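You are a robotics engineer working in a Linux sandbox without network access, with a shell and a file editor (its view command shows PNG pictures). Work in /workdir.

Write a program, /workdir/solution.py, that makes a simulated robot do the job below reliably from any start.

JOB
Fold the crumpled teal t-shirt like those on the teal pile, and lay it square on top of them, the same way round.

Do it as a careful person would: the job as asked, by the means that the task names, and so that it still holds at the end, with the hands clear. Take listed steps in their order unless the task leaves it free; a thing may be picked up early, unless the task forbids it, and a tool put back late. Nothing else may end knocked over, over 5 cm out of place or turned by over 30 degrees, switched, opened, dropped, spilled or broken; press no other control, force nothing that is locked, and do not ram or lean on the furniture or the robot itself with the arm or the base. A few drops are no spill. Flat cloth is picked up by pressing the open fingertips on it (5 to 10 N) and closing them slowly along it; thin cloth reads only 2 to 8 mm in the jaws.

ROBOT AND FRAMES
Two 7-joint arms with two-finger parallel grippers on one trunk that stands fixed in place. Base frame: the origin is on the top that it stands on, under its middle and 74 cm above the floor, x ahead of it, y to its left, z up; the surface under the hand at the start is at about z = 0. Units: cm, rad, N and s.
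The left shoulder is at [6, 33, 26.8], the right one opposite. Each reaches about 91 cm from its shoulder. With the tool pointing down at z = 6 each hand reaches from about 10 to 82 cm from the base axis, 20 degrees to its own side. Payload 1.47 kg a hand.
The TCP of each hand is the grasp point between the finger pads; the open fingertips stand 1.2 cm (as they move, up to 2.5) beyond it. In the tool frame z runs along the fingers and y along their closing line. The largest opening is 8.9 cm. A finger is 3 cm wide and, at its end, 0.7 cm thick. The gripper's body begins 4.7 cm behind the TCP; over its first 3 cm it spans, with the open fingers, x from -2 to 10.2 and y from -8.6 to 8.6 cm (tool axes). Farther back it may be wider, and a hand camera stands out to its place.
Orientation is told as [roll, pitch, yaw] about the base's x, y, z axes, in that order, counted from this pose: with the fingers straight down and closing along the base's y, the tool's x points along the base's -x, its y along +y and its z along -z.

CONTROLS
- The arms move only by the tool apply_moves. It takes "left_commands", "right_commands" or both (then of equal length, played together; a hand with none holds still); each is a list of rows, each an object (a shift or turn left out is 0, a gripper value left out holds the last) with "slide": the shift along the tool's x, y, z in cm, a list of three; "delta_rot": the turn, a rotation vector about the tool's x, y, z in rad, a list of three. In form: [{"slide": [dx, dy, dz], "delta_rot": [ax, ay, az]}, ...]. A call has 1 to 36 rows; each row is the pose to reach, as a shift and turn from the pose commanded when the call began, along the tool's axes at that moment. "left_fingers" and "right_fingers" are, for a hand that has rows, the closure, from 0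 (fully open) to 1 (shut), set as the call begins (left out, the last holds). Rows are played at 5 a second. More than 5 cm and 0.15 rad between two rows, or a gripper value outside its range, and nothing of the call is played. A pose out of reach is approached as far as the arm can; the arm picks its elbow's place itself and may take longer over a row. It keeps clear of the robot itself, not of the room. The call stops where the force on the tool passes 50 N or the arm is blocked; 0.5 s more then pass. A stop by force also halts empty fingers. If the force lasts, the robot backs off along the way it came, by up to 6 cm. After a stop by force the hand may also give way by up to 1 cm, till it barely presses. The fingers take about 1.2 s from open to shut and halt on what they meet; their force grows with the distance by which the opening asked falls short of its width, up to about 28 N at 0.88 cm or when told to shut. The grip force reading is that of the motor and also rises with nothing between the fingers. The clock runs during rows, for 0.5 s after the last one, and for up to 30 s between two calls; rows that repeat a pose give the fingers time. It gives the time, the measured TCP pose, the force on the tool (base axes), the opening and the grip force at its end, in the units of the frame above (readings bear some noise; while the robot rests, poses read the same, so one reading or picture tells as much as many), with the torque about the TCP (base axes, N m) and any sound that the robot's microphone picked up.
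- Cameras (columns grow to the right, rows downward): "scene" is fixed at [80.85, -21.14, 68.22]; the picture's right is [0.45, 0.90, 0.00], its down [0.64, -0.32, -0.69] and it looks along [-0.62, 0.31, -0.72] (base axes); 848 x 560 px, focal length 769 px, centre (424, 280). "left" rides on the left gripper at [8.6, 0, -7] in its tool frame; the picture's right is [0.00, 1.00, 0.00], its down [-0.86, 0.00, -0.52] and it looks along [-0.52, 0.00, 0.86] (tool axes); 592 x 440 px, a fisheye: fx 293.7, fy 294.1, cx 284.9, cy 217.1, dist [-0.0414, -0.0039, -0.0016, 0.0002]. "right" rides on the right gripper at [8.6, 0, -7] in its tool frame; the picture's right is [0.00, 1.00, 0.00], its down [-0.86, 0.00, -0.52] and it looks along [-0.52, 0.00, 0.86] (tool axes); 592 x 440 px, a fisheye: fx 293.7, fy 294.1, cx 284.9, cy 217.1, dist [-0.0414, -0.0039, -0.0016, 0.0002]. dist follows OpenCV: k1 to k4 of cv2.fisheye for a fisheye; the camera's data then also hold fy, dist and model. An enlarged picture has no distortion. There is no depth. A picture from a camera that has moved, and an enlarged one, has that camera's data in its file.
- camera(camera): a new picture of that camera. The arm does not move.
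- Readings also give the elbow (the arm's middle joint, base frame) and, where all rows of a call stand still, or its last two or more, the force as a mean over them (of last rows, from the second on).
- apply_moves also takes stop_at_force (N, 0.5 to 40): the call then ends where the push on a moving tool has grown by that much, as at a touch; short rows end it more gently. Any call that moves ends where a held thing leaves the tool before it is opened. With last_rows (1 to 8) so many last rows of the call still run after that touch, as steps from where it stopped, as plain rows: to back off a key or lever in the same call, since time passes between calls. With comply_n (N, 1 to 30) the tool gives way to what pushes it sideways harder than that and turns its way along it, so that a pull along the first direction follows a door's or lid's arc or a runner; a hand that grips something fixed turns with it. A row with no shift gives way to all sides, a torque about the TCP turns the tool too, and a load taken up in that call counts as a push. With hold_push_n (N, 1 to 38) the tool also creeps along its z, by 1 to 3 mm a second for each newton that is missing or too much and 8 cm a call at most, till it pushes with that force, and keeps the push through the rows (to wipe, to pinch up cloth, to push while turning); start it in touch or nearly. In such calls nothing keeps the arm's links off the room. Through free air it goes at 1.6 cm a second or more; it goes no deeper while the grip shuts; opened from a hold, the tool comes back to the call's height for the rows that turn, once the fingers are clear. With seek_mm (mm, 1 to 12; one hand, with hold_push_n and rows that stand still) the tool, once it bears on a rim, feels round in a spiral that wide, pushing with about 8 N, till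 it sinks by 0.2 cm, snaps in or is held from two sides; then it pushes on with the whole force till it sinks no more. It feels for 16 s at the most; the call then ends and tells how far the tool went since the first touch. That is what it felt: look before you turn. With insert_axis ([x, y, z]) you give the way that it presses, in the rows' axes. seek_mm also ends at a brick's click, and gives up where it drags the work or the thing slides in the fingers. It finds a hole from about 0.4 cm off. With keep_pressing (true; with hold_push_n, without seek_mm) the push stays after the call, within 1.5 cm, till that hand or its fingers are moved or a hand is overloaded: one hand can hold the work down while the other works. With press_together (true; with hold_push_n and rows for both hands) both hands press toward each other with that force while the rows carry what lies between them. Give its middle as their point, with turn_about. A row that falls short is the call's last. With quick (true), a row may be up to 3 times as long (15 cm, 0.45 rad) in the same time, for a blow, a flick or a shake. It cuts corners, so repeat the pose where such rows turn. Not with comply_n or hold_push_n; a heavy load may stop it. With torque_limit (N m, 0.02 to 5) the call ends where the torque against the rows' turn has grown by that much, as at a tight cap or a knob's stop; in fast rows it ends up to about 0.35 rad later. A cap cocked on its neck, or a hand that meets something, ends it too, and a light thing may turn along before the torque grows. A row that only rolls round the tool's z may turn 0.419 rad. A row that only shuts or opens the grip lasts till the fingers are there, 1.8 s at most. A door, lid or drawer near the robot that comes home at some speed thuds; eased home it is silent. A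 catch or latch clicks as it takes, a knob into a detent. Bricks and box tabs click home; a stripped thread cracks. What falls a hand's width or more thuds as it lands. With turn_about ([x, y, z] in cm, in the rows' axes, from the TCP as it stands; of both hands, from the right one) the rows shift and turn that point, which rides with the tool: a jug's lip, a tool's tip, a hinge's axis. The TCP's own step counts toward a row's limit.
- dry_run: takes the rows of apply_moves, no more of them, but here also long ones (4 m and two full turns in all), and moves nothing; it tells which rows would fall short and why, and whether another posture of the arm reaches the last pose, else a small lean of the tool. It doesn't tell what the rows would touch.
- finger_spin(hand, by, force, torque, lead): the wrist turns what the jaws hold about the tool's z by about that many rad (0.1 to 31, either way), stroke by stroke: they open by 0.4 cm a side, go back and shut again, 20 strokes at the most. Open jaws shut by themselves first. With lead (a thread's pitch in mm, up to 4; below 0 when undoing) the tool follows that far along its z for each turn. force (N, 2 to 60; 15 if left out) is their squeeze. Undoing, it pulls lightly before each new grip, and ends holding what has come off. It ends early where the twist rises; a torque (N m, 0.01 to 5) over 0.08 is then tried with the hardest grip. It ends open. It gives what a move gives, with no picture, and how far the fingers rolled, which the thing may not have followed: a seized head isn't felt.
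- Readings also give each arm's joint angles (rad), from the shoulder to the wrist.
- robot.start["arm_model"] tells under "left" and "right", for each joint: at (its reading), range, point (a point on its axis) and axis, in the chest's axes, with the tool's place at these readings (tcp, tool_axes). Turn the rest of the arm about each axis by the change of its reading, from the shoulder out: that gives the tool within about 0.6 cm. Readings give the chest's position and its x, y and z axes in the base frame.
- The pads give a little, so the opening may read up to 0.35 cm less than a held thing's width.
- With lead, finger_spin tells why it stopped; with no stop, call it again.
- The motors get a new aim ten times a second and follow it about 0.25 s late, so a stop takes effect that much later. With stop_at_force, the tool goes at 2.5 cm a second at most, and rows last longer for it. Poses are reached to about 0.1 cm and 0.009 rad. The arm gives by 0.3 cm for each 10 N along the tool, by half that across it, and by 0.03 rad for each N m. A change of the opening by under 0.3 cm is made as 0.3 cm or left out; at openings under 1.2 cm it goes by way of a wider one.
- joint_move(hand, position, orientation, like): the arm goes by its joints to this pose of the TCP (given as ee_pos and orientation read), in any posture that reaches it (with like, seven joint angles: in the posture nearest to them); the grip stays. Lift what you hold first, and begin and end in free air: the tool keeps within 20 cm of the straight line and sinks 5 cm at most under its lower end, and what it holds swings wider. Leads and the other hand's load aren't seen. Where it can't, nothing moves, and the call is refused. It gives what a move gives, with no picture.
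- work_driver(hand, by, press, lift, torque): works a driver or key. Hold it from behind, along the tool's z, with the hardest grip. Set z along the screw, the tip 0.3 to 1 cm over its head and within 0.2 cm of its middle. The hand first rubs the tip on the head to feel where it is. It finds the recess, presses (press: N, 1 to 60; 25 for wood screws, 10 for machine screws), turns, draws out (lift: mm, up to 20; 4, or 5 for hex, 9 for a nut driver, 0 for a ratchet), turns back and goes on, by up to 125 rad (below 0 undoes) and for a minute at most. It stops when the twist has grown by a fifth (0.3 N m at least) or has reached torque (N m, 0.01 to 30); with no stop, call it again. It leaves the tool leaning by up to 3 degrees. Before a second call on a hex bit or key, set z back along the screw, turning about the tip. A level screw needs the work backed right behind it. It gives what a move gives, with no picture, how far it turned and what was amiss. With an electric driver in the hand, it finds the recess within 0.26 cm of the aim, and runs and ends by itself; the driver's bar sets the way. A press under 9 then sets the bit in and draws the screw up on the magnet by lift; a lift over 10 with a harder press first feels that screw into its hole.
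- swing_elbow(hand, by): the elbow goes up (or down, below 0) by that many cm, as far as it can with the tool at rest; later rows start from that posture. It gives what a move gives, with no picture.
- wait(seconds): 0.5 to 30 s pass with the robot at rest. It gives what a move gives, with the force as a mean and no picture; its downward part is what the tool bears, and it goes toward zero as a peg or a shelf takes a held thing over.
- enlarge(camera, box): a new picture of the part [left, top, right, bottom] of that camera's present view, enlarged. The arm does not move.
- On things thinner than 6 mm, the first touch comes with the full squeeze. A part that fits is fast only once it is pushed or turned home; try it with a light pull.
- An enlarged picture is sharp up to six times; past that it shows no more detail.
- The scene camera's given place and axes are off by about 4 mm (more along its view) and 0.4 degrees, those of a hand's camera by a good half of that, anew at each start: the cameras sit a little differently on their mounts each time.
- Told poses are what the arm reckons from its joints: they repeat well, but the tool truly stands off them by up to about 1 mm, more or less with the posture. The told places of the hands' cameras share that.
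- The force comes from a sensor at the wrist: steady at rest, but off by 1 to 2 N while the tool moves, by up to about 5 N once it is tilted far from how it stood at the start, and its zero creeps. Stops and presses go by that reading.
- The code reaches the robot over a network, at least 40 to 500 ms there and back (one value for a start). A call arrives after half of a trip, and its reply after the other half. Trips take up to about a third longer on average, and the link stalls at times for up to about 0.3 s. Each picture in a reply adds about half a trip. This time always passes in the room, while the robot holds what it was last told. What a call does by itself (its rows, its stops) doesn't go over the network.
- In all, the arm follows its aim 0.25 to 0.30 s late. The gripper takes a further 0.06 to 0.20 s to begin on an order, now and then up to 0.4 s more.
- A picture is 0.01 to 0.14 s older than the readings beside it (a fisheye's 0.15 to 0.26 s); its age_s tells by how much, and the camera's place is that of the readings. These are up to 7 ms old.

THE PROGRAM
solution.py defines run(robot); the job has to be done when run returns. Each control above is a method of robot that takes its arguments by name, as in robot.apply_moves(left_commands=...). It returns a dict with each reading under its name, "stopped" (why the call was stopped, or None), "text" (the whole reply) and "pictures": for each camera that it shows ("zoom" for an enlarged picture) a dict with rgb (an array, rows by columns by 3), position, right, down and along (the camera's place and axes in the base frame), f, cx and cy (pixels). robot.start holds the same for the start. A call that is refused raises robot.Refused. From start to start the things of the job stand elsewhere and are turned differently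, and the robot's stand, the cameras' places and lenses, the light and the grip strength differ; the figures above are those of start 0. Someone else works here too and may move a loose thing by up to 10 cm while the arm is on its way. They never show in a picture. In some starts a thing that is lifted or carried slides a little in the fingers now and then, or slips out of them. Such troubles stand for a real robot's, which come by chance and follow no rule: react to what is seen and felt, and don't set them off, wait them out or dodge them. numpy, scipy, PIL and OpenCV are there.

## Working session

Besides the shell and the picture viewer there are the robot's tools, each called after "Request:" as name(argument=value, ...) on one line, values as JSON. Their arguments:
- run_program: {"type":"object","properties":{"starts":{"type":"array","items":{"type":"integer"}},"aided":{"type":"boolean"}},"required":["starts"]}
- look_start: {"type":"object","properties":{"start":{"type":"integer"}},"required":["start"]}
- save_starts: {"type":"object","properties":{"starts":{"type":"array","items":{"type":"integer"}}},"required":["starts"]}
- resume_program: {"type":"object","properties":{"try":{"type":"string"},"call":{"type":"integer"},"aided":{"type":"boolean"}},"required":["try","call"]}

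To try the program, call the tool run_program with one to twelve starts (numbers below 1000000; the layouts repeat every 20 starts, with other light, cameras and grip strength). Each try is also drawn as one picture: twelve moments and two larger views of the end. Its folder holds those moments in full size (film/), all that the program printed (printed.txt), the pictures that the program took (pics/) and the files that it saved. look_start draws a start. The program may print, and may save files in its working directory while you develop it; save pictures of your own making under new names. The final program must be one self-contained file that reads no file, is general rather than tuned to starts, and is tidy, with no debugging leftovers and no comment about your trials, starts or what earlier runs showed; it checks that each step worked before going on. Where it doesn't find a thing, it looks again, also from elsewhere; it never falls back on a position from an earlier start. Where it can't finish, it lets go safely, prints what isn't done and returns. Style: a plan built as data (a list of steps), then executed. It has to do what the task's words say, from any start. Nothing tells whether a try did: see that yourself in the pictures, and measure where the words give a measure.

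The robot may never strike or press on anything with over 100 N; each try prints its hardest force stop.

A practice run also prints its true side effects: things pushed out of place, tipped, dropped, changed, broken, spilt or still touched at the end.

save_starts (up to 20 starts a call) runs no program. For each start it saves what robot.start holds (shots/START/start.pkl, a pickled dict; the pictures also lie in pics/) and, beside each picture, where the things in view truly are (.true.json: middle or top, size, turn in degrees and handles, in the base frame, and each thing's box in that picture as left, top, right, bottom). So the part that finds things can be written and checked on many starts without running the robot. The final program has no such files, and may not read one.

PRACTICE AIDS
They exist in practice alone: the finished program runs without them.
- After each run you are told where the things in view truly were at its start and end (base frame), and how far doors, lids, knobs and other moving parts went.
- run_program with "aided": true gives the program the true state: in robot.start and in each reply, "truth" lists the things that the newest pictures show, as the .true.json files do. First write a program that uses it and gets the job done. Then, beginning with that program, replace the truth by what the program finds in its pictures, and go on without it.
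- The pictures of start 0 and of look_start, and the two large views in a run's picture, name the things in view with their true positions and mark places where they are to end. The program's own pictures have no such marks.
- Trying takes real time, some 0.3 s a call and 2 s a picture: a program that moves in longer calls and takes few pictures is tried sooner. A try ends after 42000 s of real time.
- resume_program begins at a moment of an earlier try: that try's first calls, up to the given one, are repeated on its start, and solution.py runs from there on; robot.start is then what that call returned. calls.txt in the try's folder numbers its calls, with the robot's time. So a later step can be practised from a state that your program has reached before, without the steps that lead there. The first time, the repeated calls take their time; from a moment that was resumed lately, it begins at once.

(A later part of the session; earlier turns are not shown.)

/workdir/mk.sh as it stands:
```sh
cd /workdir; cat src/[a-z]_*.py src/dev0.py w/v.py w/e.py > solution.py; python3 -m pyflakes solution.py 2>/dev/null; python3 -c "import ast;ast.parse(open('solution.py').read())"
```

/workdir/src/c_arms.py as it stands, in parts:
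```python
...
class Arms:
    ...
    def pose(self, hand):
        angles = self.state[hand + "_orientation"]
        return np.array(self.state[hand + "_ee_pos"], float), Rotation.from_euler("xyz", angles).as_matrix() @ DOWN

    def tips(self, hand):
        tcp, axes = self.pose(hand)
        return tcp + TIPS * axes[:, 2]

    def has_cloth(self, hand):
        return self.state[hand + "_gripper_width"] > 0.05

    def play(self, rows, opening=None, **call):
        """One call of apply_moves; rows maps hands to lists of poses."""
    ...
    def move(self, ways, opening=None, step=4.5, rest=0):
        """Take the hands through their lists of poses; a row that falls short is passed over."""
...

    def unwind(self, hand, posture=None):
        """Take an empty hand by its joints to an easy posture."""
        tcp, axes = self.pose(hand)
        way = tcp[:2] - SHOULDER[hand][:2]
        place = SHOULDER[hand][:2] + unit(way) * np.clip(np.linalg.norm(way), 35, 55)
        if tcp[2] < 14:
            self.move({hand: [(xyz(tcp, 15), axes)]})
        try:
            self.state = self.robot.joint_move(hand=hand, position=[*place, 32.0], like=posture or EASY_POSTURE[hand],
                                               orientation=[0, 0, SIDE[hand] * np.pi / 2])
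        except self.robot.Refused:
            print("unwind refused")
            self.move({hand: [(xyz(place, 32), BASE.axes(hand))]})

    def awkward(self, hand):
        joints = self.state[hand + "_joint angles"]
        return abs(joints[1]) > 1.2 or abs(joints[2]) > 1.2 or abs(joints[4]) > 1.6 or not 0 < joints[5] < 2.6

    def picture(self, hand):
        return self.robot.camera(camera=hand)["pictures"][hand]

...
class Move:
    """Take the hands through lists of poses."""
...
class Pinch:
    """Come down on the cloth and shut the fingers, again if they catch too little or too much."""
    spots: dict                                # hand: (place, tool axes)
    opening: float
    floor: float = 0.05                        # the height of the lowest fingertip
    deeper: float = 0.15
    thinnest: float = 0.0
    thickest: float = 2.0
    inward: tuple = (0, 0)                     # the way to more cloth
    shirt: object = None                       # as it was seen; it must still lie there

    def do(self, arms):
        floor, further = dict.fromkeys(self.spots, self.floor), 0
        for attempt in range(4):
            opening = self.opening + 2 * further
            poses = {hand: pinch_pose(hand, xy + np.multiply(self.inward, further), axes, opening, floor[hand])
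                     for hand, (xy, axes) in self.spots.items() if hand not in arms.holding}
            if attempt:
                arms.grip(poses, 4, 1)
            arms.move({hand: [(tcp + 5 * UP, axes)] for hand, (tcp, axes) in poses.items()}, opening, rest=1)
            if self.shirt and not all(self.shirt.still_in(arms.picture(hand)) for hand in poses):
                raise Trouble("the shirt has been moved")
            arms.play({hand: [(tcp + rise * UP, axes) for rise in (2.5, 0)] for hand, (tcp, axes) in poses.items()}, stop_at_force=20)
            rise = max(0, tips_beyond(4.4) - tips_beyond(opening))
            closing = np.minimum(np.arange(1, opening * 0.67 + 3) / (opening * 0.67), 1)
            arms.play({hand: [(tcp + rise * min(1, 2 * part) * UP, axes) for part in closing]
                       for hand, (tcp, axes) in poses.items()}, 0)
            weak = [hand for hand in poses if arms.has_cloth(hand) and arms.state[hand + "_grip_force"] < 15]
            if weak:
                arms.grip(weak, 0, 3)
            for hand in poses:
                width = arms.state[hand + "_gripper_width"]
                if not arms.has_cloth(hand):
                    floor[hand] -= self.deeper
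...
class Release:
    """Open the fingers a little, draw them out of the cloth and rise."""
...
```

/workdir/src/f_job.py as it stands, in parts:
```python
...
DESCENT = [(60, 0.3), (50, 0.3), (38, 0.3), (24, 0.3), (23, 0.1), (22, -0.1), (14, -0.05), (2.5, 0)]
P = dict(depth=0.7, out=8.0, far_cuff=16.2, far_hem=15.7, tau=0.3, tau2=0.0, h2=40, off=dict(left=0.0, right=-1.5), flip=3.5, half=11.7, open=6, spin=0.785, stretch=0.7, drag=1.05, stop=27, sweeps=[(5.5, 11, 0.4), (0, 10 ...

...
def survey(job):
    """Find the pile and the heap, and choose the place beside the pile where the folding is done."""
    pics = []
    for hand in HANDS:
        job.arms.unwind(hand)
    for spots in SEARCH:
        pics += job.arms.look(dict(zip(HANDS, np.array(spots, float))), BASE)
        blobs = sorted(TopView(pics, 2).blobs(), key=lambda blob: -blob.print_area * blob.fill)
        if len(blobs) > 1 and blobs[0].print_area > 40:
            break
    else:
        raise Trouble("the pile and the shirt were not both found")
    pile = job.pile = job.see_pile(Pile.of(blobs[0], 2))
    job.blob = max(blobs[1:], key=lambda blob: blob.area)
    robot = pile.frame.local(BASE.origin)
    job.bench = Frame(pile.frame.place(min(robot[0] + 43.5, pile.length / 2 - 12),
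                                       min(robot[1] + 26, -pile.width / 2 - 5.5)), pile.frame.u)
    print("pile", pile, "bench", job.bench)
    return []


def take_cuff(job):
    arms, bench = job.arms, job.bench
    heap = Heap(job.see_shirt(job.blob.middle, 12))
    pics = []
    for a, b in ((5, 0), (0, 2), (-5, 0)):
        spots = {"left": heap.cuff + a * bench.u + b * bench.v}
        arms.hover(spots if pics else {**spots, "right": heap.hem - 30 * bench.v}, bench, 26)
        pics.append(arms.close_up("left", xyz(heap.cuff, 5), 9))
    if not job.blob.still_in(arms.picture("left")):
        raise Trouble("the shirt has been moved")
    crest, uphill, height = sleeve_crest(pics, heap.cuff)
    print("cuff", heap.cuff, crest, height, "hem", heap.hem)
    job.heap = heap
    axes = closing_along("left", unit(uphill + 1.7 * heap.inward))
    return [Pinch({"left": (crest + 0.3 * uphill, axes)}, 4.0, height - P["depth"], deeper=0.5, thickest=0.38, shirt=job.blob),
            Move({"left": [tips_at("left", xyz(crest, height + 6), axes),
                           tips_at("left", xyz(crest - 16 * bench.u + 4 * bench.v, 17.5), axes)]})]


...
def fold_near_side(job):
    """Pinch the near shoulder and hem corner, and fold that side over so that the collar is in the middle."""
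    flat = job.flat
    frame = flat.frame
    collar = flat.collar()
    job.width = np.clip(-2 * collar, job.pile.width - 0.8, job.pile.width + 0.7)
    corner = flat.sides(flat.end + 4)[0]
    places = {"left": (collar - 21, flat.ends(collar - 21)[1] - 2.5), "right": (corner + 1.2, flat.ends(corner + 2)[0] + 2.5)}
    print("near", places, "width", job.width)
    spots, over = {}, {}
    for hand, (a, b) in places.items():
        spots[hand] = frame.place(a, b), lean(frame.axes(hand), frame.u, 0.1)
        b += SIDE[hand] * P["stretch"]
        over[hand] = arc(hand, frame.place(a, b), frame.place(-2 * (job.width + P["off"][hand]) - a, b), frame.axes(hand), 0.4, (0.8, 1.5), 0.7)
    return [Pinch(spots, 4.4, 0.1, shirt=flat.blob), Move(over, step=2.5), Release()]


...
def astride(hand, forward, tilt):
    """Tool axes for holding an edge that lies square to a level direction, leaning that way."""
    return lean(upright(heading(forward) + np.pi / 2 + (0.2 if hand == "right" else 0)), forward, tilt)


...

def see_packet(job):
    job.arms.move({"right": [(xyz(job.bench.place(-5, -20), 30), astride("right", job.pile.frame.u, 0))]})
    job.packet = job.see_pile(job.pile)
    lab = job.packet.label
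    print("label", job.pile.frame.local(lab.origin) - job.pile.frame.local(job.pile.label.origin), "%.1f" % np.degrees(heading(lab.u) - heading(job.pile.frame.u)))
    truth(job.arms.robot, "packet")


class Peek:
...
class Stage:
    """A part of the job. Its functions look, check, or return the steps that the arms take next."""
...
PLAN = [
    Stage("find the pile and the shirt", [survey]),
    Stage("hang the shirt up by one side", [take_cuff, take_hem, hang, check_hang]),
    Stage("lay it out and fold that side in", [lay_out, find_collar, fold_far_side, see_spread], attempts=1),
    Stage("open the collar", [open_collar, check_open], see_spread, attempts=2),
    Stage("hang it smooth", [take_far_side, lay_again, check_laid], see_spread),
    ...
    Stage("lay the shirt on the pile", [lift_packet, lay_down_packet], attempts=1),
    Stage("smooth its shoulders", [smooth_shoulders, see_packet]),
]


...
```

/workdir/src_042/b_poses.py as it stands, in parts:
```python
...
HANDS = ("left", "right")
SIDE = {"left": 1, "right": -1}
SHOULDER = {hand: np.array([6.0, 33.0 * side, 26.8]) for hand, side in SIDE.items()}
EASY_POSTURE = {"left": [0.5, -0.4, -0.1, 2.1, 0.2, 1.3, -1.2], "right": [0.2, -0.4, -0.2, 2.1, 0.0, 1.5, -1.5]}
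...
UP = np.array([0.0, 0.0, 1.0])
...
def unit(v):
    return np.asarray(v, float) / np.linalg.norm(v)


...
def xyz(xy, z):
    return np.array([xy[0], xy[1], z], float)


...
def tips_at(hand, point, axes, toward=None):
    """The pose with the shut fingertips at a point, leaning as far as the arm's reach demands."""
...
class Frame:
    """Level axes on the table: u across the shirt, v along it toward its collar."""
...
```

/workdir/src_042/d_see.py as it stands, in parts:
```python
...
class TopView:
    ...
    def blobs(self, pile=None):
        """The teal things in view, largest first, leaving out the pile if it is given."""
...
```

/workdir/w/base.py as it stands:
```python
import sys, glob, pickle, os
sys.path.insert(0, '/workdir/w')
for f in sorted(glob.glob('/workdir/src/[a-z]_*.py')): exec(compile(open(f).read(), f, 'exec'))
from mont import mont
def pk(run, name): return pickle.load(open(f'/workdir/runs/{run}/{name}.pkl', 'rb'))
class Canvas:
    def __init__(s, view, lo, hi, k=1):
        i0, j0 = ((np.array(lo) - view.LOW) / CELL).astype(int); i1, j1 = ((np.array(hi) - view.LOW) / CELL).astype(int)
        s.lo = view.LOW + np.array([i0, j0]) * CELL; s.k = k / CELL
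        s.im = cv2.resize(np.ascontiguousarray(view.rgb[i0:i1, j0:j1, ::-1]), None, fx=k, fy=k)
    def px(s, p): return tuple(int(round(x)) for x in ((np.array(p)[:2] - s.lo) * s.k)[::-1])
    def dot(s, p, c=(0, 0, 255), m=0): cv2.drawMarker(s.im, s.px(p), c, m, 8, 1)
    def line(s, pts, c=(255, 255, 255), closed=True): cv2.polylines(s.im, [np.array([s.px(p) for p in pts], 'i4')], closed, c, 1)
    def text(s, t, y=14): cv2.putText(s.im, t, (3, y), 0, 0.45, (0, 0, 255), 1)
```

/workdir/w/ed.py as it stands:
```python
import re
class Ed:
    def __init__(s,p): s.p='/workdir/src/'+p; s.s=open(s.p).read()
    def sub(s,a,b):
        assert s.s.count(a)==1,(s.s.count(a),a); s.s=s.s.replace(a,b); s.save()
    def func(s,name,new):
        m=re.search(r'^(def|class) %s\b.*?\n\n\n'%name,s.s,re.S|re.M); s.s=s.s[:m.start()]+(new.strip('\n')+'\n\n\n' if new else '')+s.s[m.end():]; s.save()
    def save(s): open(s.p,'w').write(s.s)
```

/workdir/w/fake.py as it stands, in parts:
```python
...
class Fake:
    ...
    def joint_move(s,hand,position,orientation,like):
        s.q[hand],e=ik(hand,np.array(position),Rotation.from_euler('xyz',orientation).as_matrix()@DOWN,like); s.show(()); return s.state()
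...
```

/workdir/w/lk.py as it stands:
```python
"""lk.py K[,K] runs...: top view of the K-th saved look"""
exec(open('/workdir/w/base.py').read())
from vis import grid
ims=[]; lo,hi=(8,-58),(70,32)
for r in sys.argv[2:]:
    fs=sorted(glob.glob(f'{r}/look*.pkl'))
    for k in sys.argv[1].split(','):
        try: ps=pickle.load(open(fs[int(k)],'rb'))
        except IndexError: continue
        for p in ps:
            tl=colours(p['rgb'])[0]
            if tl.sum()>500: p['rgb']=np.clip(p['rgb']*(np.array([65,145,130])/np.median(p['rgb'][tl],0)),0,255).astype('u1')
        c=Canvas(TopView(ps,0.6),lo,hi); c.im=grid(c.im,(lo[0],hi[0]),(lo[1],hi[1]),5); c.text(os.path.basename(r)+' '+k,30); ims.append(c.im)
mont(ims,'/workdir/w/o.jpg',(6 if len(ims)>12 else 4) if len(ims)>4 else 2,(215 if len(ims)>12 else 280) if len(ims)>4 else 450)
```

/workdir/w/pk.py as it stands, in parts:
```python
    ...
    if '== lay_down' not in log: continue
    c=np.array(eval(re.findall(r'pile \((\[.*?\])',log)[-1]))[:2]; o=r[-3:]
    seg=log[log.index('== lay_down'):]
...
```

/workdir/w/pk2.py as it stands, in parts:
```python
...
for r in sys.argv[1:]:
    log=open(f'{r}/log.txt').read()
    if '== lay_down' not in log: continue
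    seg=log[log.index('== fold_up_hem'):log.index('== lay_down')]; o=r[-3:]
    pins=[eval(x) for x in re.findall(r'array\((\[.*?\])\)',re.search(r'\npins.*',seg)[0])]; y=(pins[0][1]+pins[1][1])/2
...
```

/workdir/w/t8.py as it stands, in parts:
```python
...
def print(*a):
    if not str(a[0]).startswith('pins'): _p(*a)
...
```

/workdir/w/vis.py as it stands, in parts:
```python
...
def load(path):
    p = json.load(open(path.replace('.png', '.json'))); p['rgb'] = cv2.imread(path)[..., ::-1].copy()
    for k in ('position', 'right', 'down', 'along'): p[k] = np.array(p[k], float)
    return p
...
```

View /workdir/w/o.jpg

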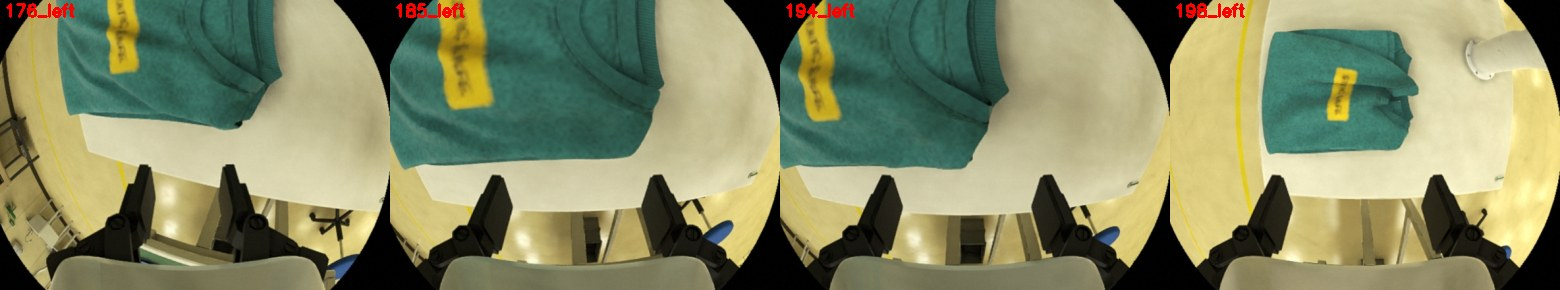

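```bash
cd /workdir && cat > w/st.py <<'E'
"""st.py runs: strip geometry before the pleat, after hem carry, after gather; neck v on the pile"""
import re,sys,numpy as np
pat=r'TRUTH (\w*) (\[\[.*?\]\]) neck (\[.*?\]) .*? box (\[\[.*?\]\])'
def get(seg): return [[np.array(eval(x)) for x in m.groups()[1:]] for m in re.finditer(pat,seg)]
for r in sys.argv[1:]:
    log=open(f'{r}/log.txt').read()
    if '== lay_down' not in log or '== bring_hem' not in log: continue
    c=np.array(eval(re.findall(r'pile \((\[.*?\])',log)[-1]))[:2]
    own,n,b=get(log[:log.index('== bring_hem')])[-1]
    lo=b[np.argsort(b[:,1])[:2]]; lo=lo[np.argsort(-lo[:,0])]; hi=b[np.argsort(b[:,1])[2:]]; hi=hi[np.argsort(-hi[:,0])]
    pins=eval(re.findall(r'pins (\{.*?\}) seams',log)[-1].replace('array','np.array')); seams=eval(re.findall(r'seams (\{.*?\}) jaw',log)[-1].replace('array','np.array'))
    pm=(pins['left']+pins['right'])/2
    o=r[-3:]+' strip: hemcorn-neck %.1f,%.1f box %.1f,%.1f cornx %.1f,%.1f neckx-pins %.1f hemx-pins %.1f'%(*(n[1]-own[:2,1]),*(n[1]-lo[:,1]),*(own[:2,0]-lo[:,0]),n[0]-pm[0],lo[:,0].mean()-pm[0])
    g=get(log[log.index('== fold_up_hem'):])
    o+=' | seam-pin %.1f,%.1f'%(seams['right'][1]-pins['right'][1],seams['left'][1]-pins['left'][1])
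    for own,n,b in g[:1]+g[2:3]:
        lo=b[np.argsort(b[:,1])[:2]]; lo=lo[np.argsort(-lo[:,0])]
        o+=' | fold %.1f,%.1f'%(pins['right'][1]-lo[0,1],pins['left'][1]-lo[1,1])
    o+=' | nv '+' '.join('%.1f'%(n[1]-c[1]) for own,n,b in g[3:6]+g[7:9])
    print(o)
E
python3 w/st.py runs/054_*; python3 w/lk.py -1 runs/054_start20[0-3] runs/054_start20[689] runs/054_start21*
```

```text
200 strip: hemcorn-neck 65.9,63.3 box 64.7,65.9 cornx -6.5,3.1 neckx-pins -1.8 hemx-pins 0.6 | seam-pin 7.6,8.6 | fold 24.9,25.3 | fold 25.4,25.6 | nv 0.9 1.4 1.3 1.3 1.4
201 strip: hemcorn-neck 66.1,63.4 box 65.2,64.9 cornx -7.5,2.0 neckx-pins -0.9 hemx-pins 1.7 | seam-pin 7.2,7.4 | fold 24.7,23.7 | fold 25.6,24.4 | nv -0.1 0.0 -0.6 -0.5 -0.4
202 strip: hemcorn-neck 65.9,66.1 box 66.2,66.7 cornx -9.9,7.1 neckx-pins -1.1 hemx-pins 1.2 | seam-pin 7.8,7.8 | fold 23.6,23.3 | fold 23.9,23.9 | nv 0.0 0.5 0.6 1.1 1.3
203 strip: hemcorn-neck 65.9,65.4 box 66.5,65.4 cornx -9.0,7.4 neckx-pins -0.4 hemx-pins -0.6 | seam-pin 6.4,6.7 | fold 26.8,26.7 | fold 26.8,27.1 | nv -0.7 0.1 -0.1 0.0 0.0
206 strip: hemcorn-neck 66.6,64.9 box 67.1,64.8 cornx -9.3,8.0 neckx-pins 0.5 hemx-pins -2.1 | seam-pin 7.1,8.2 | fold 25.9,24.3 | fold 26.7,24.8 | nv -1.8 -0.8 -0.7 0.1 0.5
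208 strip: hemcorn-neck 66.1,64.8 box 66.5,65.5 cornx -8.8,9.1 neckx-pins -1.3 hemx-pins -0.0 | seam-pin 7.1,8.2 | fold 25.1,24.2 | fold 25.4,25.2 | nv 0.9 1.7 1.7 1.9 3.0
209 strip: hemcorn-neck 66.5,64.8 box 66.1,64.2 cornx -7.8,5.8 neckx-pins -0.3 hemx-pins -0.5 | seam-pin 6.8,7.4 | fold 24.9,26.0 | fold 25.5,26.8 | nv 0.2 0.6 0.5 0.6 0.7
211 strip: hemcorn-neck 67.1,64.8 box 67.0,65.1 cornx -7.4,8.8 neckx-pins -0.7 hemx-pins -2.3 | seam-pin 6.6,6.6 | fold 26.0,26.5 | fold 26.0,26.9 | nv -0.1 0.5 -0.2 0.0 0.0
212 strip: hemcorn-neck 66.6,65.9 box 66.9,66.4 cornx -9.2,9.4 neckx-pins -1.5 hemx-pins -1.6 | seam-pin 7.7,8.3 | fold 23.1,26.1 | fold 23.5,27.2 | nv 1.5 1.9 1.8 1.5 1.6
219 strip: hemcorn-neck 65.5,65.4 box 64.3,65.5 cornx -7.3,7.2 neckx-pins -1.9 hemx-pins 0.7 | seam-pin 7.0,7.6 | fold 23.9,24.4 | fold 24.4,25.4 | nv 0.8 1.5 1.7 2.2 3.0
```

View /workdir/w/o.jpg

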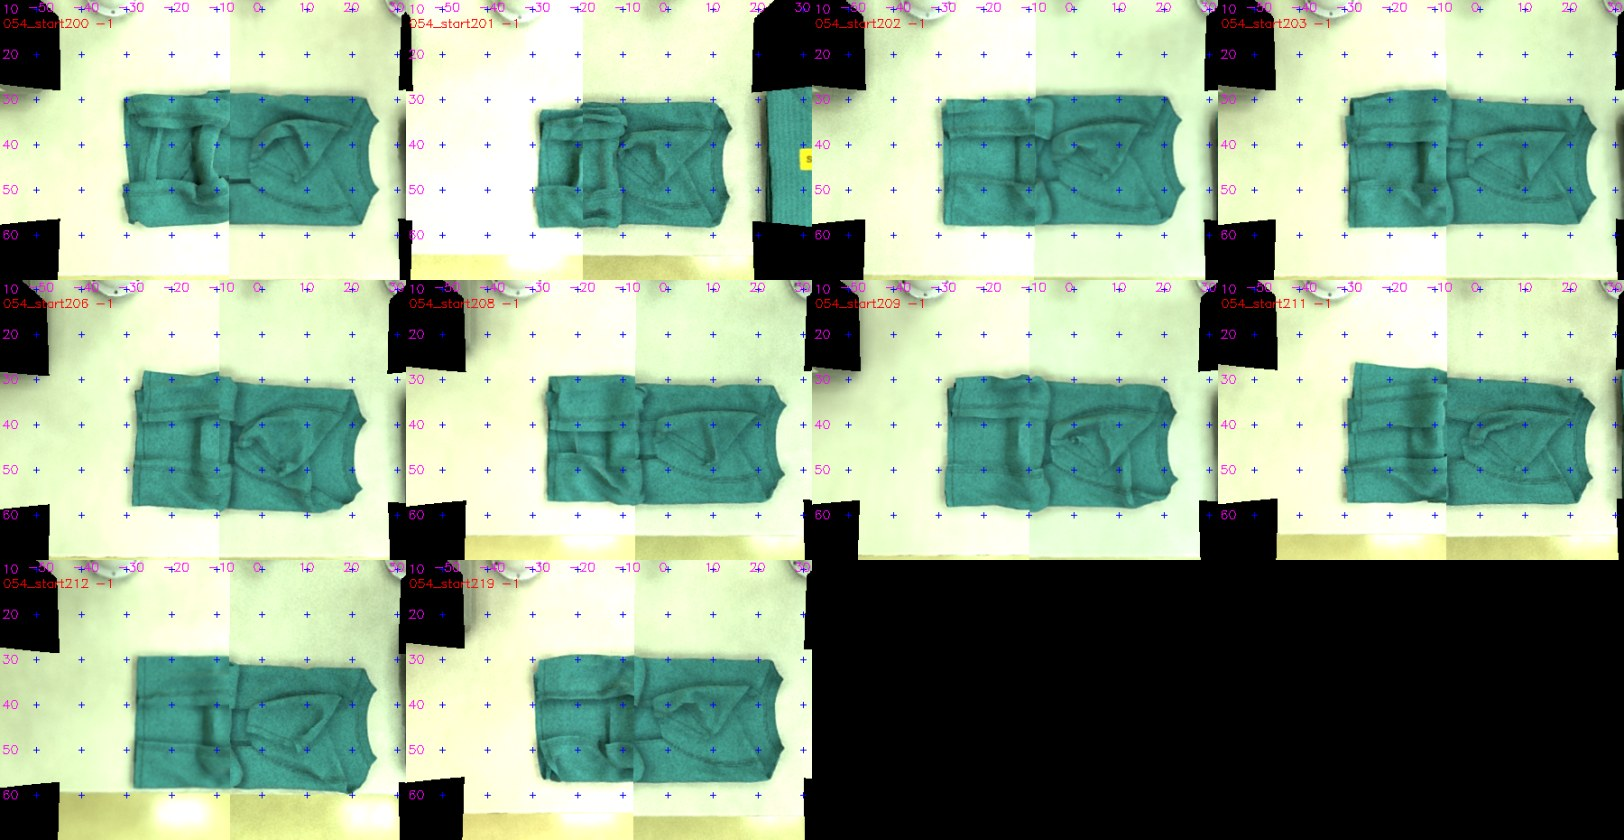

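```bash
cd /workdir && cat w/hp.py; python3 w/hp.py fold_up_hem lift_packet runs/054_*; grep -h "^carry" runs/054_*/log.txt | tr '\n' ' '; for r in runs/054_*; do sed -n '/== check_laid/,$p' $r/log.txt | grep -m1 "^flat" | grep -o "collar [-0-9.]*" | cut -c1-12; done | tr '\n' ' '; grep -h "^collar at" runs/054_*/log.txt | cut -c10-15 | tr '\n' ' '; sed -n '/== bring_hem/,/== lay_down/p' runs/054_start219/log.txt | sed -E 's/ j[-0-9.,]+ e[-0-9.,]+//g; s/ open.*box/ box/' | cut -c1-240 | grep -v "38.0 o"
```

```text
"""hp.py STEP STEP2 runs: the closings between two steps"""
import re,sys
for r in sys.argv[3:]:
    log=open(f'{r}/log.txt').read()
    if '== '+sys.argv[1] not in log: continue
    seg=log[log.index('== '+sys.argv[1]):]; seg=seg[:seg.find('== '+sys.argv[2])]; o=r[-3:]; last=(9,9)
    for m in re.finditer(r'F\S+,(\S+) w([\d.]+) g\d+.*?\| .*?F\S+,(\S+) w([\d.]+) g',seg):
        f1,a,f2,b=map(float,m.groups())
        if (a<1.3<last[0]) or (b<1.3<last[1]): o+=' | %.2f %.2f F%.0f,%.0f'%(a,b,f1,f2)
        last=a,b
    print(o,'end',*last)
200 | 0.44 0.44 F5,8 end 0.39 0.39
201 | 0.48 0.39 F10,6 end 0.45 0.36
202 | 0.36 0.36 F6,5 end 0.32 0.36
203 | 0.28 0.24 F4,5 end 0.24 0.24
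206 | 0.28 0.40 F2,5 end 0.28 0.33
208 | 0.28 0.28 F4,4 end 0.25 0.28
209 | 0.35 0.38 F7,4 end 0.35 0.38
211 | 0.24 0.31 F5,6 end 0.2 0.27
212 | 0.32 0.32 F3,5 end 0.28 0.28
219 | 0.19 0.19 F4,7 | 0.45 0.48 F4,6 end 0.32 0.45
carry 11 carry 23 carry 14 carry 13 carry 16 carry 24 carry 14 carry 16 carry 13 carry 14 carry 12 collar -14.4 collar -13.1 collar -15.0 collar -12.8 collar -12.0 collar -14.7 collar -12.9 collar -12.9 collar -12.9 collar -13.6 collar -13.9  -1.49  -1.19  -0.49  -1.59  None  0.700  -1.09  None  -1.60  0.200  None == bring_hem_nearer
carry 12
#82 t=152 apply 31.0,-21.9,22.5 o-0.10,-0.00,1.57 F0.0,-0.6,0.8 w4.45 g0 | 56.0,-21.8,22.6 o-0.10,0.00,-1.57 F0.0,0.7,0.5 w4.35 g0
#83 t=154 apply 30.9,-21.8,7.5 o-0.10,-0.00,1.57 F0.1,-0.4,0.3 w4.45 g0 | 55.9,-21.9,7.6 o-0.10,-0.00,-1.57 F-0.3,0.5,0.5 w4.35 g0
#86 t=158 apply 31.0,-21.8,2.7 o-0.10,0.01,1.57 F0.2,-0.4,0.9 w4.45 g0 | 55.9,-21.8,2.6 o-0.10,-0.00,-1.58 F-1.2,0.3,2.8 w4.35 g0
#87 t=160 apply 31.1,-22.0,3.0 o-0.10,0.01,1.57 F0.6,-1.1,5.2 w0.35 g26 | 55.9,-21.7,3.0 o-0.10,0.00,-1.57 F-2.7,0.6,8.4 w0.4 g26
#88 t=163 apply 31.2,-9.6,4.7 o0.00,-0.01,1.57 F0.6,-0.7,0.7 w0.35 g26 | 55.5,-9.8,4.7 o0.00,0.01,-1.57 F-1.1,0.7,0.5 w0.35 g26
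#89 t=165 apply 31.1,-9.7,4.7 o0.00,-0.01,1.57 F0.2,-0.5,0.4 w3.04 g0 | 55.6,-9.8,4.7 o0.00,0.01,-1.57 F0.1,0.3,-0.1 w3.07 g0
#90 t=166 apply 31.2,-9.7,16.7 o0.00,-0.00,1.57 F0.1,-0.5,0.5 w3.04 g0 | 55.6,-9.9,16.7 o-0.00,0.00,-1.57 F-0.4,0.6,0.1 w3.07 g0
== check_strip
flat Frame(origin=array([56.85, 25.2 ]), u=array([ 1., -0.])) len 53.6 med 54.3 collar -15.149197890825736 sides [[-26.4, -0.0], [-26.6, -0.0], [-26.8, 0.0], [-27.4, 0.0], [-27.6, -0.2], [-26.9, -0.3]]
   TRUTH  [[49.4, -28.1, 1.5], [37.8, -28.1, 1.0], [45.2, 10.4, 2.1], [37.1, 13.0, 0.5]] neck [41.6, 24.2, 0.2] box [[30.2, 23.2, 1.8], [30.3, -28.4, 1.4], [56.7, -27.3, 1.1], [55.5, 23.4, 0.8]] [43.0, -1.5, 1.1]
== fold_up_hem
#99 t=181 joint 47.4,59.4,32.0 o0.00,-0.00,1.57 F-0.4,-0.4,-0.2 w8.88 g0 | 41.7,-36.2,32.0 o0.00,0.00,-1.57 F-0.3,0.7,-0.3 w8.83 g0
#100 t=185 apply 31.6,6.9,24.6 o0.00,0.00,1.57 F-0.2,-0.6,0.3 w4.4 g0 | 54.6,-27.5,24.4 o-0.00,0.00,-1.58 F-0.4,0.7,0.3 w4.4 g0
#101 t=189 apply 31.7,-28.1,7.5 o-0.10,0.00,3.13 F0.2,-0.5,0.3 w3.6 g0 | 54.6,-27.7,7.7 o-0.10,0.02,-2.94 F0.0,0.8,0.2 w3.6 g0
#104 t=193 apply 31.6,-28.3,2.8 o-0.10,0.00,-3.14 F-0.2,-0.2,1.3 w3.6 g0 | 54.6,-27.6,2.8 o-0.10,0.02,-2.94 F-1.0,1.1,3.6 w3.6 g1
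#105 t=195 apply 31.7,-28.2,2.8 o-0.10,0.01,3.14 F-0.2,0.1,3.7 w0.19 g26 | 54.7,-27.6,2.9 o-0.10,0.02,-2.95 F-0.4,1.3,7.0 w0.19 g26
#106 t=198 apply 31.6,-28.2,2.7 o-0.10,0.00,3.13 F0.3,0.1,3.1 w4.0 g0 | 54.7,-27.7,3.0 o-0.10,0.02,-2.95 F0.0,0.7,0.2 w3.97 g0
#107 t=199 apply 31.6,-27.7,7.5 o-0.10,0.00,-3.14 F0.0,-0.7,0.5 w5.6 g0 | 54.5,-27.1,7.1 o-0.10,0.02,-2.94 F-0.2,0.9,-0.1 w5.57 g0
#110 t=203 apply 31.6,-27.7,2.5 o-0.10,-0.00,3.14 F-0.4,0.0,2.7 w5.6 g0 | 54.5,-27.1,2.5 o-0.10,0.02,-2.95 F-0.1,0.7,1.1 w5.6 g0
#111 t=206 apply 31.6,-27.8,2.8 o-0.10,0.00,3.14 F0.8,-1.1,4.2 w0.45 g11 | 54.7,-27.0,2.9 o-0.10,0.02,-2.94 F-1.8,1.4,6.0 w0.48 g16
#112 t=208 apply 31.6,-27.8,2.8 o-0.10,0.00,3.14 F0.5,-1.4,4.2 w0.35 g26 | 54.7,-27.0,2.9 o-0.10,0.02,-2.94 F-1.7,1.3,6.1 w0.48 g16
#113 t=214 apply 31.6,16.1,3.9 o-0.00,-0.00,-3.14 F0.4,-0.5,2.3 w0.32 g26 | 55.5,16.0,3.8 o0.00,0.00,-2.95 F0.0,0.7,5.7 w0.45 g26
   TRUTH peek [[49.8, 15.1, 4.3], [36.3, 16.4, 4.5], [45.3, 10.5, 1.8], [37.2, 13.0, 0.4]] neck [41.6, 24.2, 0.2] box [[30.2, 23.1, 1.8], [29.9, -8.4, 1.0], [56.6, -7.9, 0.7], [55.3, 23.2, 1.3]] [43.3, 6.4, 1.2]
   TRUTH  [[49.8, 15.1, 4.3], [36.3, 16.4, 4.5], [45.3, 10.5, 1.8], [37.2, 13.0, 0.4]] neck [41.6, 24.2, 0.2] box [[30.2, 23.1, 1.8], [29.9, -8.4, 1.0], [56.6, -7.9, 0.7], [55.3, 23.2, 1.3]] [43.3, 6.4, 1.2]
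== lift_packet
pins {'left': array([31.78, 16.04]), 'right': array([55.18, 15.99])} seams {'left': array([31.79, 23.6 ]), 'right': array([55.19, 23.  ])} jaw 8.363857271162857
#115 t=216 apply 31.8,16.5,4.2 o-0.19,0.00,-3.14 F0.2,-0.4,0.4 w2.03 g0 | 55.0,16.4,3.9 o-0.18,0.03,-2.95 F0.5,0.5,2.2 w2.11 g0
#116 t=218 apply 31.8,17.7,4.1 o-0.19,-0.01,-3.14 F0.2,-0.6,0.2 w4.13 g0 | 55.1,17.7,4.1 o-0.19,0.04,-2.94 F-1.0,0.4,1.1 w4.13 g0
#117 t=220 apply 31.8,18.8,3.8 o-0.19,0.00,-3.14 F0.0,-0.6,0.8 w6.24 g0 | 55.2,18.7,3.8 o-0.19,0.04,-2.94 F-0.8,0.7,1.4 w6.24 g0
#118 t=222 apply 31.8,20.0,3.2 o-0.19,0.00,3.13 F0.2,-0.8,2.1 w8.35 g0 | 55.2,19.9,3.3 o-0.18,0.04,-2.95 F-1.3,0.1,3.1 w8.4 g2
#119 t=223 apply 31.9,20.4,2.0 o0.10,0.00,-3.14 F0.6,-0.5,4.3 w8.4 g1 | 55.0,20.4,2.2 o0.10,0.20,-2.95 F-1.0,0.1,4.5 w8.4 g3
#120 t=227 apply 31.9,16.6,3.1 o0.11,0.01,3.14 F0.9,-2.2,6.3 w0.83 g23 | 54.8,16.6,3.6 o0.11,0.21,-2.94 F-0.2,-0.2,8.6 w1.12 g26
#121 t=228 apply 31.9,16.6,3.1 o0.11,0.01,3.14 F0.8,-2.1,6.2 w0.83 g24 | 54.8,16.6,3.6 o0.11,0.21,-2.94 F-0.7,0.0,8.5 w1.12 g26
   TRUTH peek [[51.2, 14.9, 6.2], [36.2, 17.0, 5.3], [45.2, 9.7, 1.9], [37.2, 12.0, 0.4]] neck [41.6, 18.5, 0.9] box [[30.1, -9.4, 0.9], [56.9, -8.4, 0.7], [58.6, 16.2, 1.5], [32.8, 19.6, 0.2]] [43.3, 5.4, 1.3]
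#123 t=235 apply 42.2,58.5,39.2 o-0.19,-0.00,1.57 F0.3,-2.3,-0.1 w0.72 g20 | 41.3,33.8,38.4 o-0.54,-0.36,1.83 F0.4,2.0,-2.2 w0.99 g22
== lay_down_packet
```

```bash
cd /workdir && python3 - <<'E'
import json,glob
f=sorted(glob.glob('shots/0/pics/*scene*.true.json')+glob.glob('shots/0/*scene*.true.json'))
d=json.load(open(f[0]))
d=d if isinstance(d,list) else d.get('things',d)
for t in d:
    if 'shirt' in str(t): print(t)
E
```

```text
{'name': 'teal t-shirt', 'centre': [47.2, 4.0, 2.0], 'corners': [[39.0, -19.0, 2.1], [48.1, -24.1, 0.8], [59.2, 25.9, 0.7], [51.1, 24.6, 1.9]], 'top_z': 8.9, 'own_corners': [[60.3, 6.1, 0.2], [56.1, 9.0, 0.2], [55.6, 5.8, 0.5], [50.9, 10.1, 6.8]], 'lies_open': 0.26, 'neck': [44.0, -20.5, 0.8], 'box': [215, 341, 751, 560]}
{'name': 'folded teal t-shirt', 'centre': [47.0, 45.0, 2.9], 'size': [28.6, 37.2, 2.0], 'yaw': 91.0, 'tilt': 0, 'foot_top_z': [2.0, 3.9], 'box': [636, 187, 848, 459]}
{'name': 'folded teal t-shirt', 'centre': [46.4, 45.7, 0.9], 'size': [28.6, 37.2, 2.0], 'yaw': 89.0, 'tilt': 0, 'foot_top_z': [-0.4, 2.2], 'box': [641, 263, 848, 470]}
```

```bash
cd /workdir && cat > w/cs.py <<'E'
import re,sys,numpy as np
A=[]
for r in sys.argv[1:]:
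    log=open(f'{r}/log.txt').read()
    if '== bring_hem' not in log: continue
    def fl(seg): 
        m=re.findall(r'flat Frame.*?collar (\S+) sides (.*)',seg)[-1]; return eval(m[0]),np.array(eval(m[1]))
    c0,s0=fl(log[:log.index('== fold_near')]); c1,s1=fl(log[:log.index('== bring_hem')]); w=float(re.findall(r'near .* width (\S+)',log)[-1])
    ca=re.findall(r'collar at (\S+)',log)[0]; cs,_=fl(log[:log.index('== take_far')])
    row=[c0,w,c1,*s1[[0,1,3,5,6],0],s1[0,1],c1-s1[:2].mean()]
    print(r[-3:],ca[:4],cs and round(cs,1),np.round(row,1).tolist()); A.append(row)
print(np.mean(A,0).round(1),np.std(A,0).round(1))
E
python3 w/cs.py runs/052_* runs/054_*
```

```text
180 -2.9 -14.0 [-13.3, 27.5, -13.3, -25.9, -26.3, -27.8, -28.0, -27.2, 0.2, -0.3]
181 -1.0 -14.3 [-12.9, 27.4, -13.0, -27.4, -27.1, -27.2, -27.0, -27.1, 0.8, 0.4]
182 -0.7 -13.6 [-12.1, 27.2, -12.8, -26.0, -26.5, -28.3, -28.6, -28.4, 0.4, 0.2]
183 -0.8 -14.5 [-13.6, 27.4, -13.9, -26.9, -27.3, -27.1, -25.8, -25.7, 0.3, -0.4]
184 -0.7 -15.5 [-15.1, 29.3, -15.2, -27.8, -28.2, -27.4, -27.2, -26.3, -0.0, -1.2]
186 -0.8 -13.5 [-13.1, 27.4, -13.5, -25.8, -26.2, -27.1, -27.0, -27.5, -0.4, -0.4]
187 -1.3 -12.8 [-11.8, 27.6, -12.4, -27.0, -27.8, -28.5, -28.2, -27.4, 0.4, 1.2]
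188 -1.0 -14.2 [-14.1, 28.3, -14.4, -26.3, -27.2, -28.5, -27.3, -26.4, -0.1, -1.0]
191 -0.5 -15.6 [-15.4, 28.9, -15.4, -27.1, -27.3, -27.9, -28.4, -28.0, 0.1, -1.8]
192 0.60 -14.4 [-14.8, 28.9, -14.9, -26.2, -26.4, -26.9, -27.3, -27.8, 0.2, -1.8]
198 None -15.6 [-14.6, 28.9, -15.2, -27.7, -27.7, -28.5, -28.7, -28.3, -0.1, -1.3]
199 None -15.7 [-14.9, 28.9, -14.9, -26.6, -27.1, -27.9, -28.7, -28.8, 0.0, -1.5]
200 -1.4 -15.6 [-14.4, 28.9, -15.2, -27.9, -27.8, -29.0, -27.5, -27.0, 0.1, -1.3]
201 -1.1 -13.6 [-13.1, 27.6, -13.5, -26.7, -26.6, -27.0, -24.9, -23.9, 0.3, -0.2]
202 -0.4 -14.9 [-15.1, 28.9, -15.2, -27.8, -28.0, -28.2, -27.1, -26.7, 0.2, -1.3]
203 -1.5 -13.5 [-12.8, 27.4, -13.0, -25.4, -25.8, -27.8, -28.4, -28.2, 0.2, -0.3]
206 None None [-12.0, 27.6, -12.6, -26.7, -26.7, -27.5, -28.1, -28.4, -0.6, 0.9]
207 0.70 -15.1 [-14.7, 28.9, -14.7, -27.8, -28.3, -28.4, -28.2, -28.0, 0.2, -0.7]
208 -1.0 -13.6 [-13.0, 27.4, -13.2, -25.1, -25.1, -26.6, -27.0, -26.9, -0.1, -0.6]
209 None None [-12.9, 27.6, -13.5, -26.6, -26.7, -28.0, -27.1, -26.6, -0.8, 0.0]
211 -1.6 -13.8 [-12.9, 27.4, -13.5, -25.4, -26.5, -27.6, -28.5, -29.0, -0.2, -0.4]
212 0.20 -14.9 [-13.6, 27.6, -14.5, -26.5, -26.2, -27.5, -27.4, -27.3, 0.5, -1.5]
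219 None -14.8 [-14.0, 28.0, -15.0, -26.3, -26.6, -27.0, -26.8, -26.8, 0.1, -1.8]
[-13.7  28.  -14.  -26.6 -26.9 -27.7 -27.5 -27.3   0.1  -0.7] [1.  0.7 1.  0.8 0.8 0.6 0.9 1.1 0.3 0.8]
```

```bash
cd /workdir && for s in 200 201 202 206 208 209 211 212; do echo -n "$s: "; sed -n '/== fold_up_hem/,/== see_packet/p' runs/054_start$s/log.txt | grep "^#" | sed -E 's/ \|.*//' | awk '{print $(NF-1),$NF}' | awk '{a[NR]=$0} END{print a[NR-20]" | "a[NR-19]" | "a[NR-17]" | "a[NR-16]" | "a[NR]}'; done
```

```text
200: j-1.4,0.3,1.7,2.8,-0.6,0.4,1.0 e13,40,55 | j-1.6,1.3,2.3,1.7,-1.2,2.1,-1.2 e10,60,39 | j-1.3,1.5,2.0,1.6,-1.6,1.6,-1.3 e17,60,32 | j-2.4,1.7,1.7,2.6,-1.6,1.4,-1.4 e-13,56,23 | j-2.2,1.4,1.9,2.5,-1.2,1.6,-1.3 e-8,58,35
201: j-0.3,0.2,1.0,2.6,-0.2,0.3,0.9 e15,31,55 | j-0.3,-0.5,-0.0,2.1,0.0,1.4,-1.9 e-2,31,55 | j-0.2,0.0,-0.1,2.0,0.2,0.7,-2.0 e12,35,56 | j-0.4,-0.5,-0.3,3.0,0.1,0.5,-2.3 e-3,31,55 | j-0.4,-0.7,-0.1,2.9,-0.1,0.9,-2.0 e-7,28,53
202: j0.3,-0.1,0.3,2.8,0.4,0.3,0.3 e8,31,56 | j0.2,-0.3,-0.6,1.8,-0.1,1.3,-1.9 e3,37,56 | j0.2,0.4,-0.7,1.7,0.5,0.9,-2.3 e20,34,53 | j0.2,-0.2,-1.0,2.8,0.2,0.3,-2.5 e3,38,56 | j-0.1,-0.3,-0.5,2.6,-0.2,0.8,-2.1 e1,35,56
206: j-1.0,0.2,1.5,2.7,-0.4,0.4,0.8 e14,36,55 | j-1.6,1.3,2.3,1.7,-1.2,2.0,-1.2 e9,60,39 | j-1.4,1.5,2.0,1.6,-1.6,1.6,-1.3 e17,60,32 | j-2.4,1.7,1.7,2.6,-1.6,1.4,-1.4 e-13,56,24 | j-2.3,1.3,1.9,2.5,-1.2,1.6,-1.3 e-8,58,35
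208: j-0.5,-0.1,1.1,2.8,0.6,0.4,0.1 e7,28,56 | j-0.4,-0.3,-0.3,1.9,0.0,1.3,-2.2 e3,34,56 | j-0.3,0.2,-0.3,1.8,0.4,0.8,-2.3 e16,38,54 | j-0.4,-0.1,-0.5,2.7,0.6,0.4,-3.0 e6,36,56 | j-0.4,-0.3,-0.5,2.6,-0.2,0.8,-2.3 e2,34,56
209: j-1.2,0.3,1.6,2.8,-0.6,0.4,0.9 e14,39,55 | j-1.6,1.3,2.3,1.7,-1.2,2.1,-1.2 e10,60,38 | j-1.3,1.5,2.0,1.6,-1.6,1.6,-1.3 e17,60,31 | j-2.5,1.7,1.7,2.6,-1.6,1.4,-1.4 e-14,55,24 | j-2.3,1.3,1.9,2.5,-1.2,1.6,-1.3 e-9,57,35
211: j-0.2,-0.1,0.8,2.8,0.6,0.4,0.1 e7,29,56 | j-0.2,-0.4,-0.3,2.0,-0.0,1.4,-2.0 e0,33,56 | j-0.1,0.1,-0.3,1.9,0.3,0.8,-2.2 e15,36,55 | j-0.2,-0.3,-0.7,2.9,0.2,0.3,-2.7 e-0,35,56 | j-0.5,-0.4,-0.3,2.7,-0.2,0.9,-2.2 e-1,31,56
212: j-1.2,0.3,1.6,2.8,-0.5,0.4,0.8 e13,39,55 | j-1.7,1.5,2.5,1.9,-1.1,2.2,-1.1 e5,62,34 | j-1.6,1.7,2.2,1.9,-1.6,1.8,-1.2 e11,62,26 | j-2.9,1.7,1.7,2.8,-1.5,1.4,-1.7 e-21,45,23 | j-2.7,1.3,2.0,2.7,-1.1,1.6,-1.6 e-17,49,36
```

```bash
cd /workdir && cp -r src src_054 && cd w && cat > x.py <<'E'
from ed import Ed
e=Ed('c_arms.py')
e.sub('"_gripper_width"] > 0.05','"_gripper_width"] > 0.02')
a=e.s.index('    def unwind('); b=e.s.index('    def awkward(')
e.s=e.s[:a]+'''    def unwind(self, hand, posture=None):
        """Raise an empty hand and take it by its joints to an easy posture, if the other arm leaves room."""
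        tcp, axes = self.pose(hand)
        way = tcp[:2] - SHOULDER[hand][:2]
        place = SHOULDER[hand][:2] + unit(way) * np.clip(np.linalg.norm(way), 35, 55)
        with suppress(Trouble, self.robot.Refused):
            if tcp[2] < 24:
                self.move({hand: [(xyz(tcp, 26), axes)]})
            self.state = self.robot.joint_move(hand=hand, position=[*place, 32.0], like=posture or EASY_POSTURE[hand],
                                               orientation=[0, 0, SIDE[hand] * np.pi / 2])

'''+e.s[b:]
e.sub('''    def picture(self, hand):''','''    def feel(self, hand, point, axes):
        """The height of what lies a little below a point."""
        self.move({hand: [tips_at(hand, point + rise * UP, axes) for rise in (8, 0)]}, 0)
        self.play({hand: [self.pose(hand)] * 20}, hold_push_n=4)
        height = self.tips(hand)[2] + 0.1
        self.move({hand: [tips_at(hand, point + 15 * UP, axes)]})
        return height

    def picture(self, hand):''')
e.sub('''    shirt: object = None                       # as it was seen; it must still lie there
''','''    rake: bool = False                         # the finger on that side stays in place
    shirt: object = None                       # as it was seen; it must still lie there
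''')
e.sub('''            arms.play({hand: [(tcp + rise * min(1, 2 * part) * UP, axes) for part in closing]''','''            shift = xyz(self.inward, 0) * self.rake * opening / 2
            arms.play({hand: [(tcp + rise * min(1, 2 * part) * UP + part * shift, axes) for part in closing]''')
e=Ed('f_job.py')
e.sub('''    job.blob = max(blobs[1:]''','''    job.height = job.arms.feel("left", xyz(pile.frame.place(-8, 0), pile.top + 1.8), pile.frame.axes("left"))
    print("felt", job.height)
    job.blob = max(blobs[1:]''')
e.sub('thickest=0.38, shirt','thinnest=0.13, thickest=0.38, shirt')
e.sub('off=dict(left=0.0, right=-1.5)','off=dict(left=1.2, right=-0.8), grip=(12.3, 11), lift=7, label=-0.9, over=0.25, slack=0.8')
e.sub('job.pile.width - 0.8, job','job.pile.width - 0.5, job')
e.sub('''def see_packet(job):''','''def draw_shoulders(job):
    """Take the shoulders alone and draw them back till the print lies over the pile's; the fold rolls up to the pile's end."""
    pile, label = job.pile, job.packet.label
    u, (a, b) = pile.frame.u, P["grip"]
    goal = Frame(pile.frame.place(P["label"], 0), u)
    spots, ways = {}, {}
    for hand in HANDS:
        start, end = label.place(-a, SIDE[hand] * b), goal.place(-a - P["slack"], SIDE[hand] * (b + 0.2))
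        spots[hand] = start - 2.4 * u, astride(hand, u, 0.1)
        path = [(start, 3.5, 0.2), (start + (end - start) * (1 - P["lift"] / 12), P["lift"], 0.35), (end + 0.3 * u, 3.5, 0.4), (end, 1.5, 0.4)]
        ways[hand] = [tips_at(hand, xyz(place, job.height + z), astride(hand, u, tilt)) for place, z, tilt in path]
    return [Move({hand: [tips_at(hand, xyz(place, 22), axes)] for hand, (place, axes) in spots.items()}, 4.8),
            Pinch(spots, 4.8, job.height + P["over"], inward=u, rake=True), Peek(), Move(ways, step=2), Peek(), Release(), Peek()]


def see_packet(job):''')
e.sub('''    Stage("smooth its shoulders", [smooth_shoulders, see_packet]),
''','''    Stage("smooth its shoulders", [smooth_shoulders, see_packet]),
    Stage("draw it square", [draw_shoulders, see_packet], see_packet),
''')
e.sub('stop=27,','stop=24.5,')
E
python3 x.py; cd ..; cat > w/v.py <<'E'
def vary():
    P["push"] = 4
def resume2(job):
    PLAN[:] = [Stage("x", [lay_down_packet], attempts=1)] + PLAN[10:]; job.height = 3.9; P["scene"] = False; P["stop"] = 25
E
sh mk.sh
```

```text
(no output)
```

Request:
resume_program(try="054_start219", call=123, aided=true)

```text
start 219: the program ran to its end; ended at 327 s after 47 calls; force stops 0; side effects: none; picture: runs/055_start219/film.png
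truly, at the start (base frame, cm): teal t-shirt middle [41.6, 6.7, 2.0], its own corners (two of the hem, then the upper outer ends) [[54.1, 11.0, 0.2], [49.4, 13.2, 0.2], [49.5, 9.9, 0.5], [44.1, 13.3, 6.8]], the middle of its top edge [42.7, -18.1, 0.8], 26% lying open; folded teal t-shirt middle [42.0, 49.9, 2.9], turned 91.0 degrees; folded teal t-shirt middle [41.4, 50.7, 0.9], turned 89.0 degrees
truly, at the end (base frame, cm): teal t-shirt middle [43.9, 49.3, 5.4], its own corners (two of the hem, then the upper outer ends) [[29.0, 42.1, 4.4], [30.1, 56.4, 4.5], [43.6, 47.8, 4.4], [38.4, 53.6, 7.2]], the middle of its top edge [27.3, 50.1, 4.1], 26% lying open; folded teal t-shirt middle [42.0, 49.9, 2.9], turned 91.0 degrees; folded teal t-shirt middle [41.4, 50.7, 0.9], turned 89.0 degrees
```

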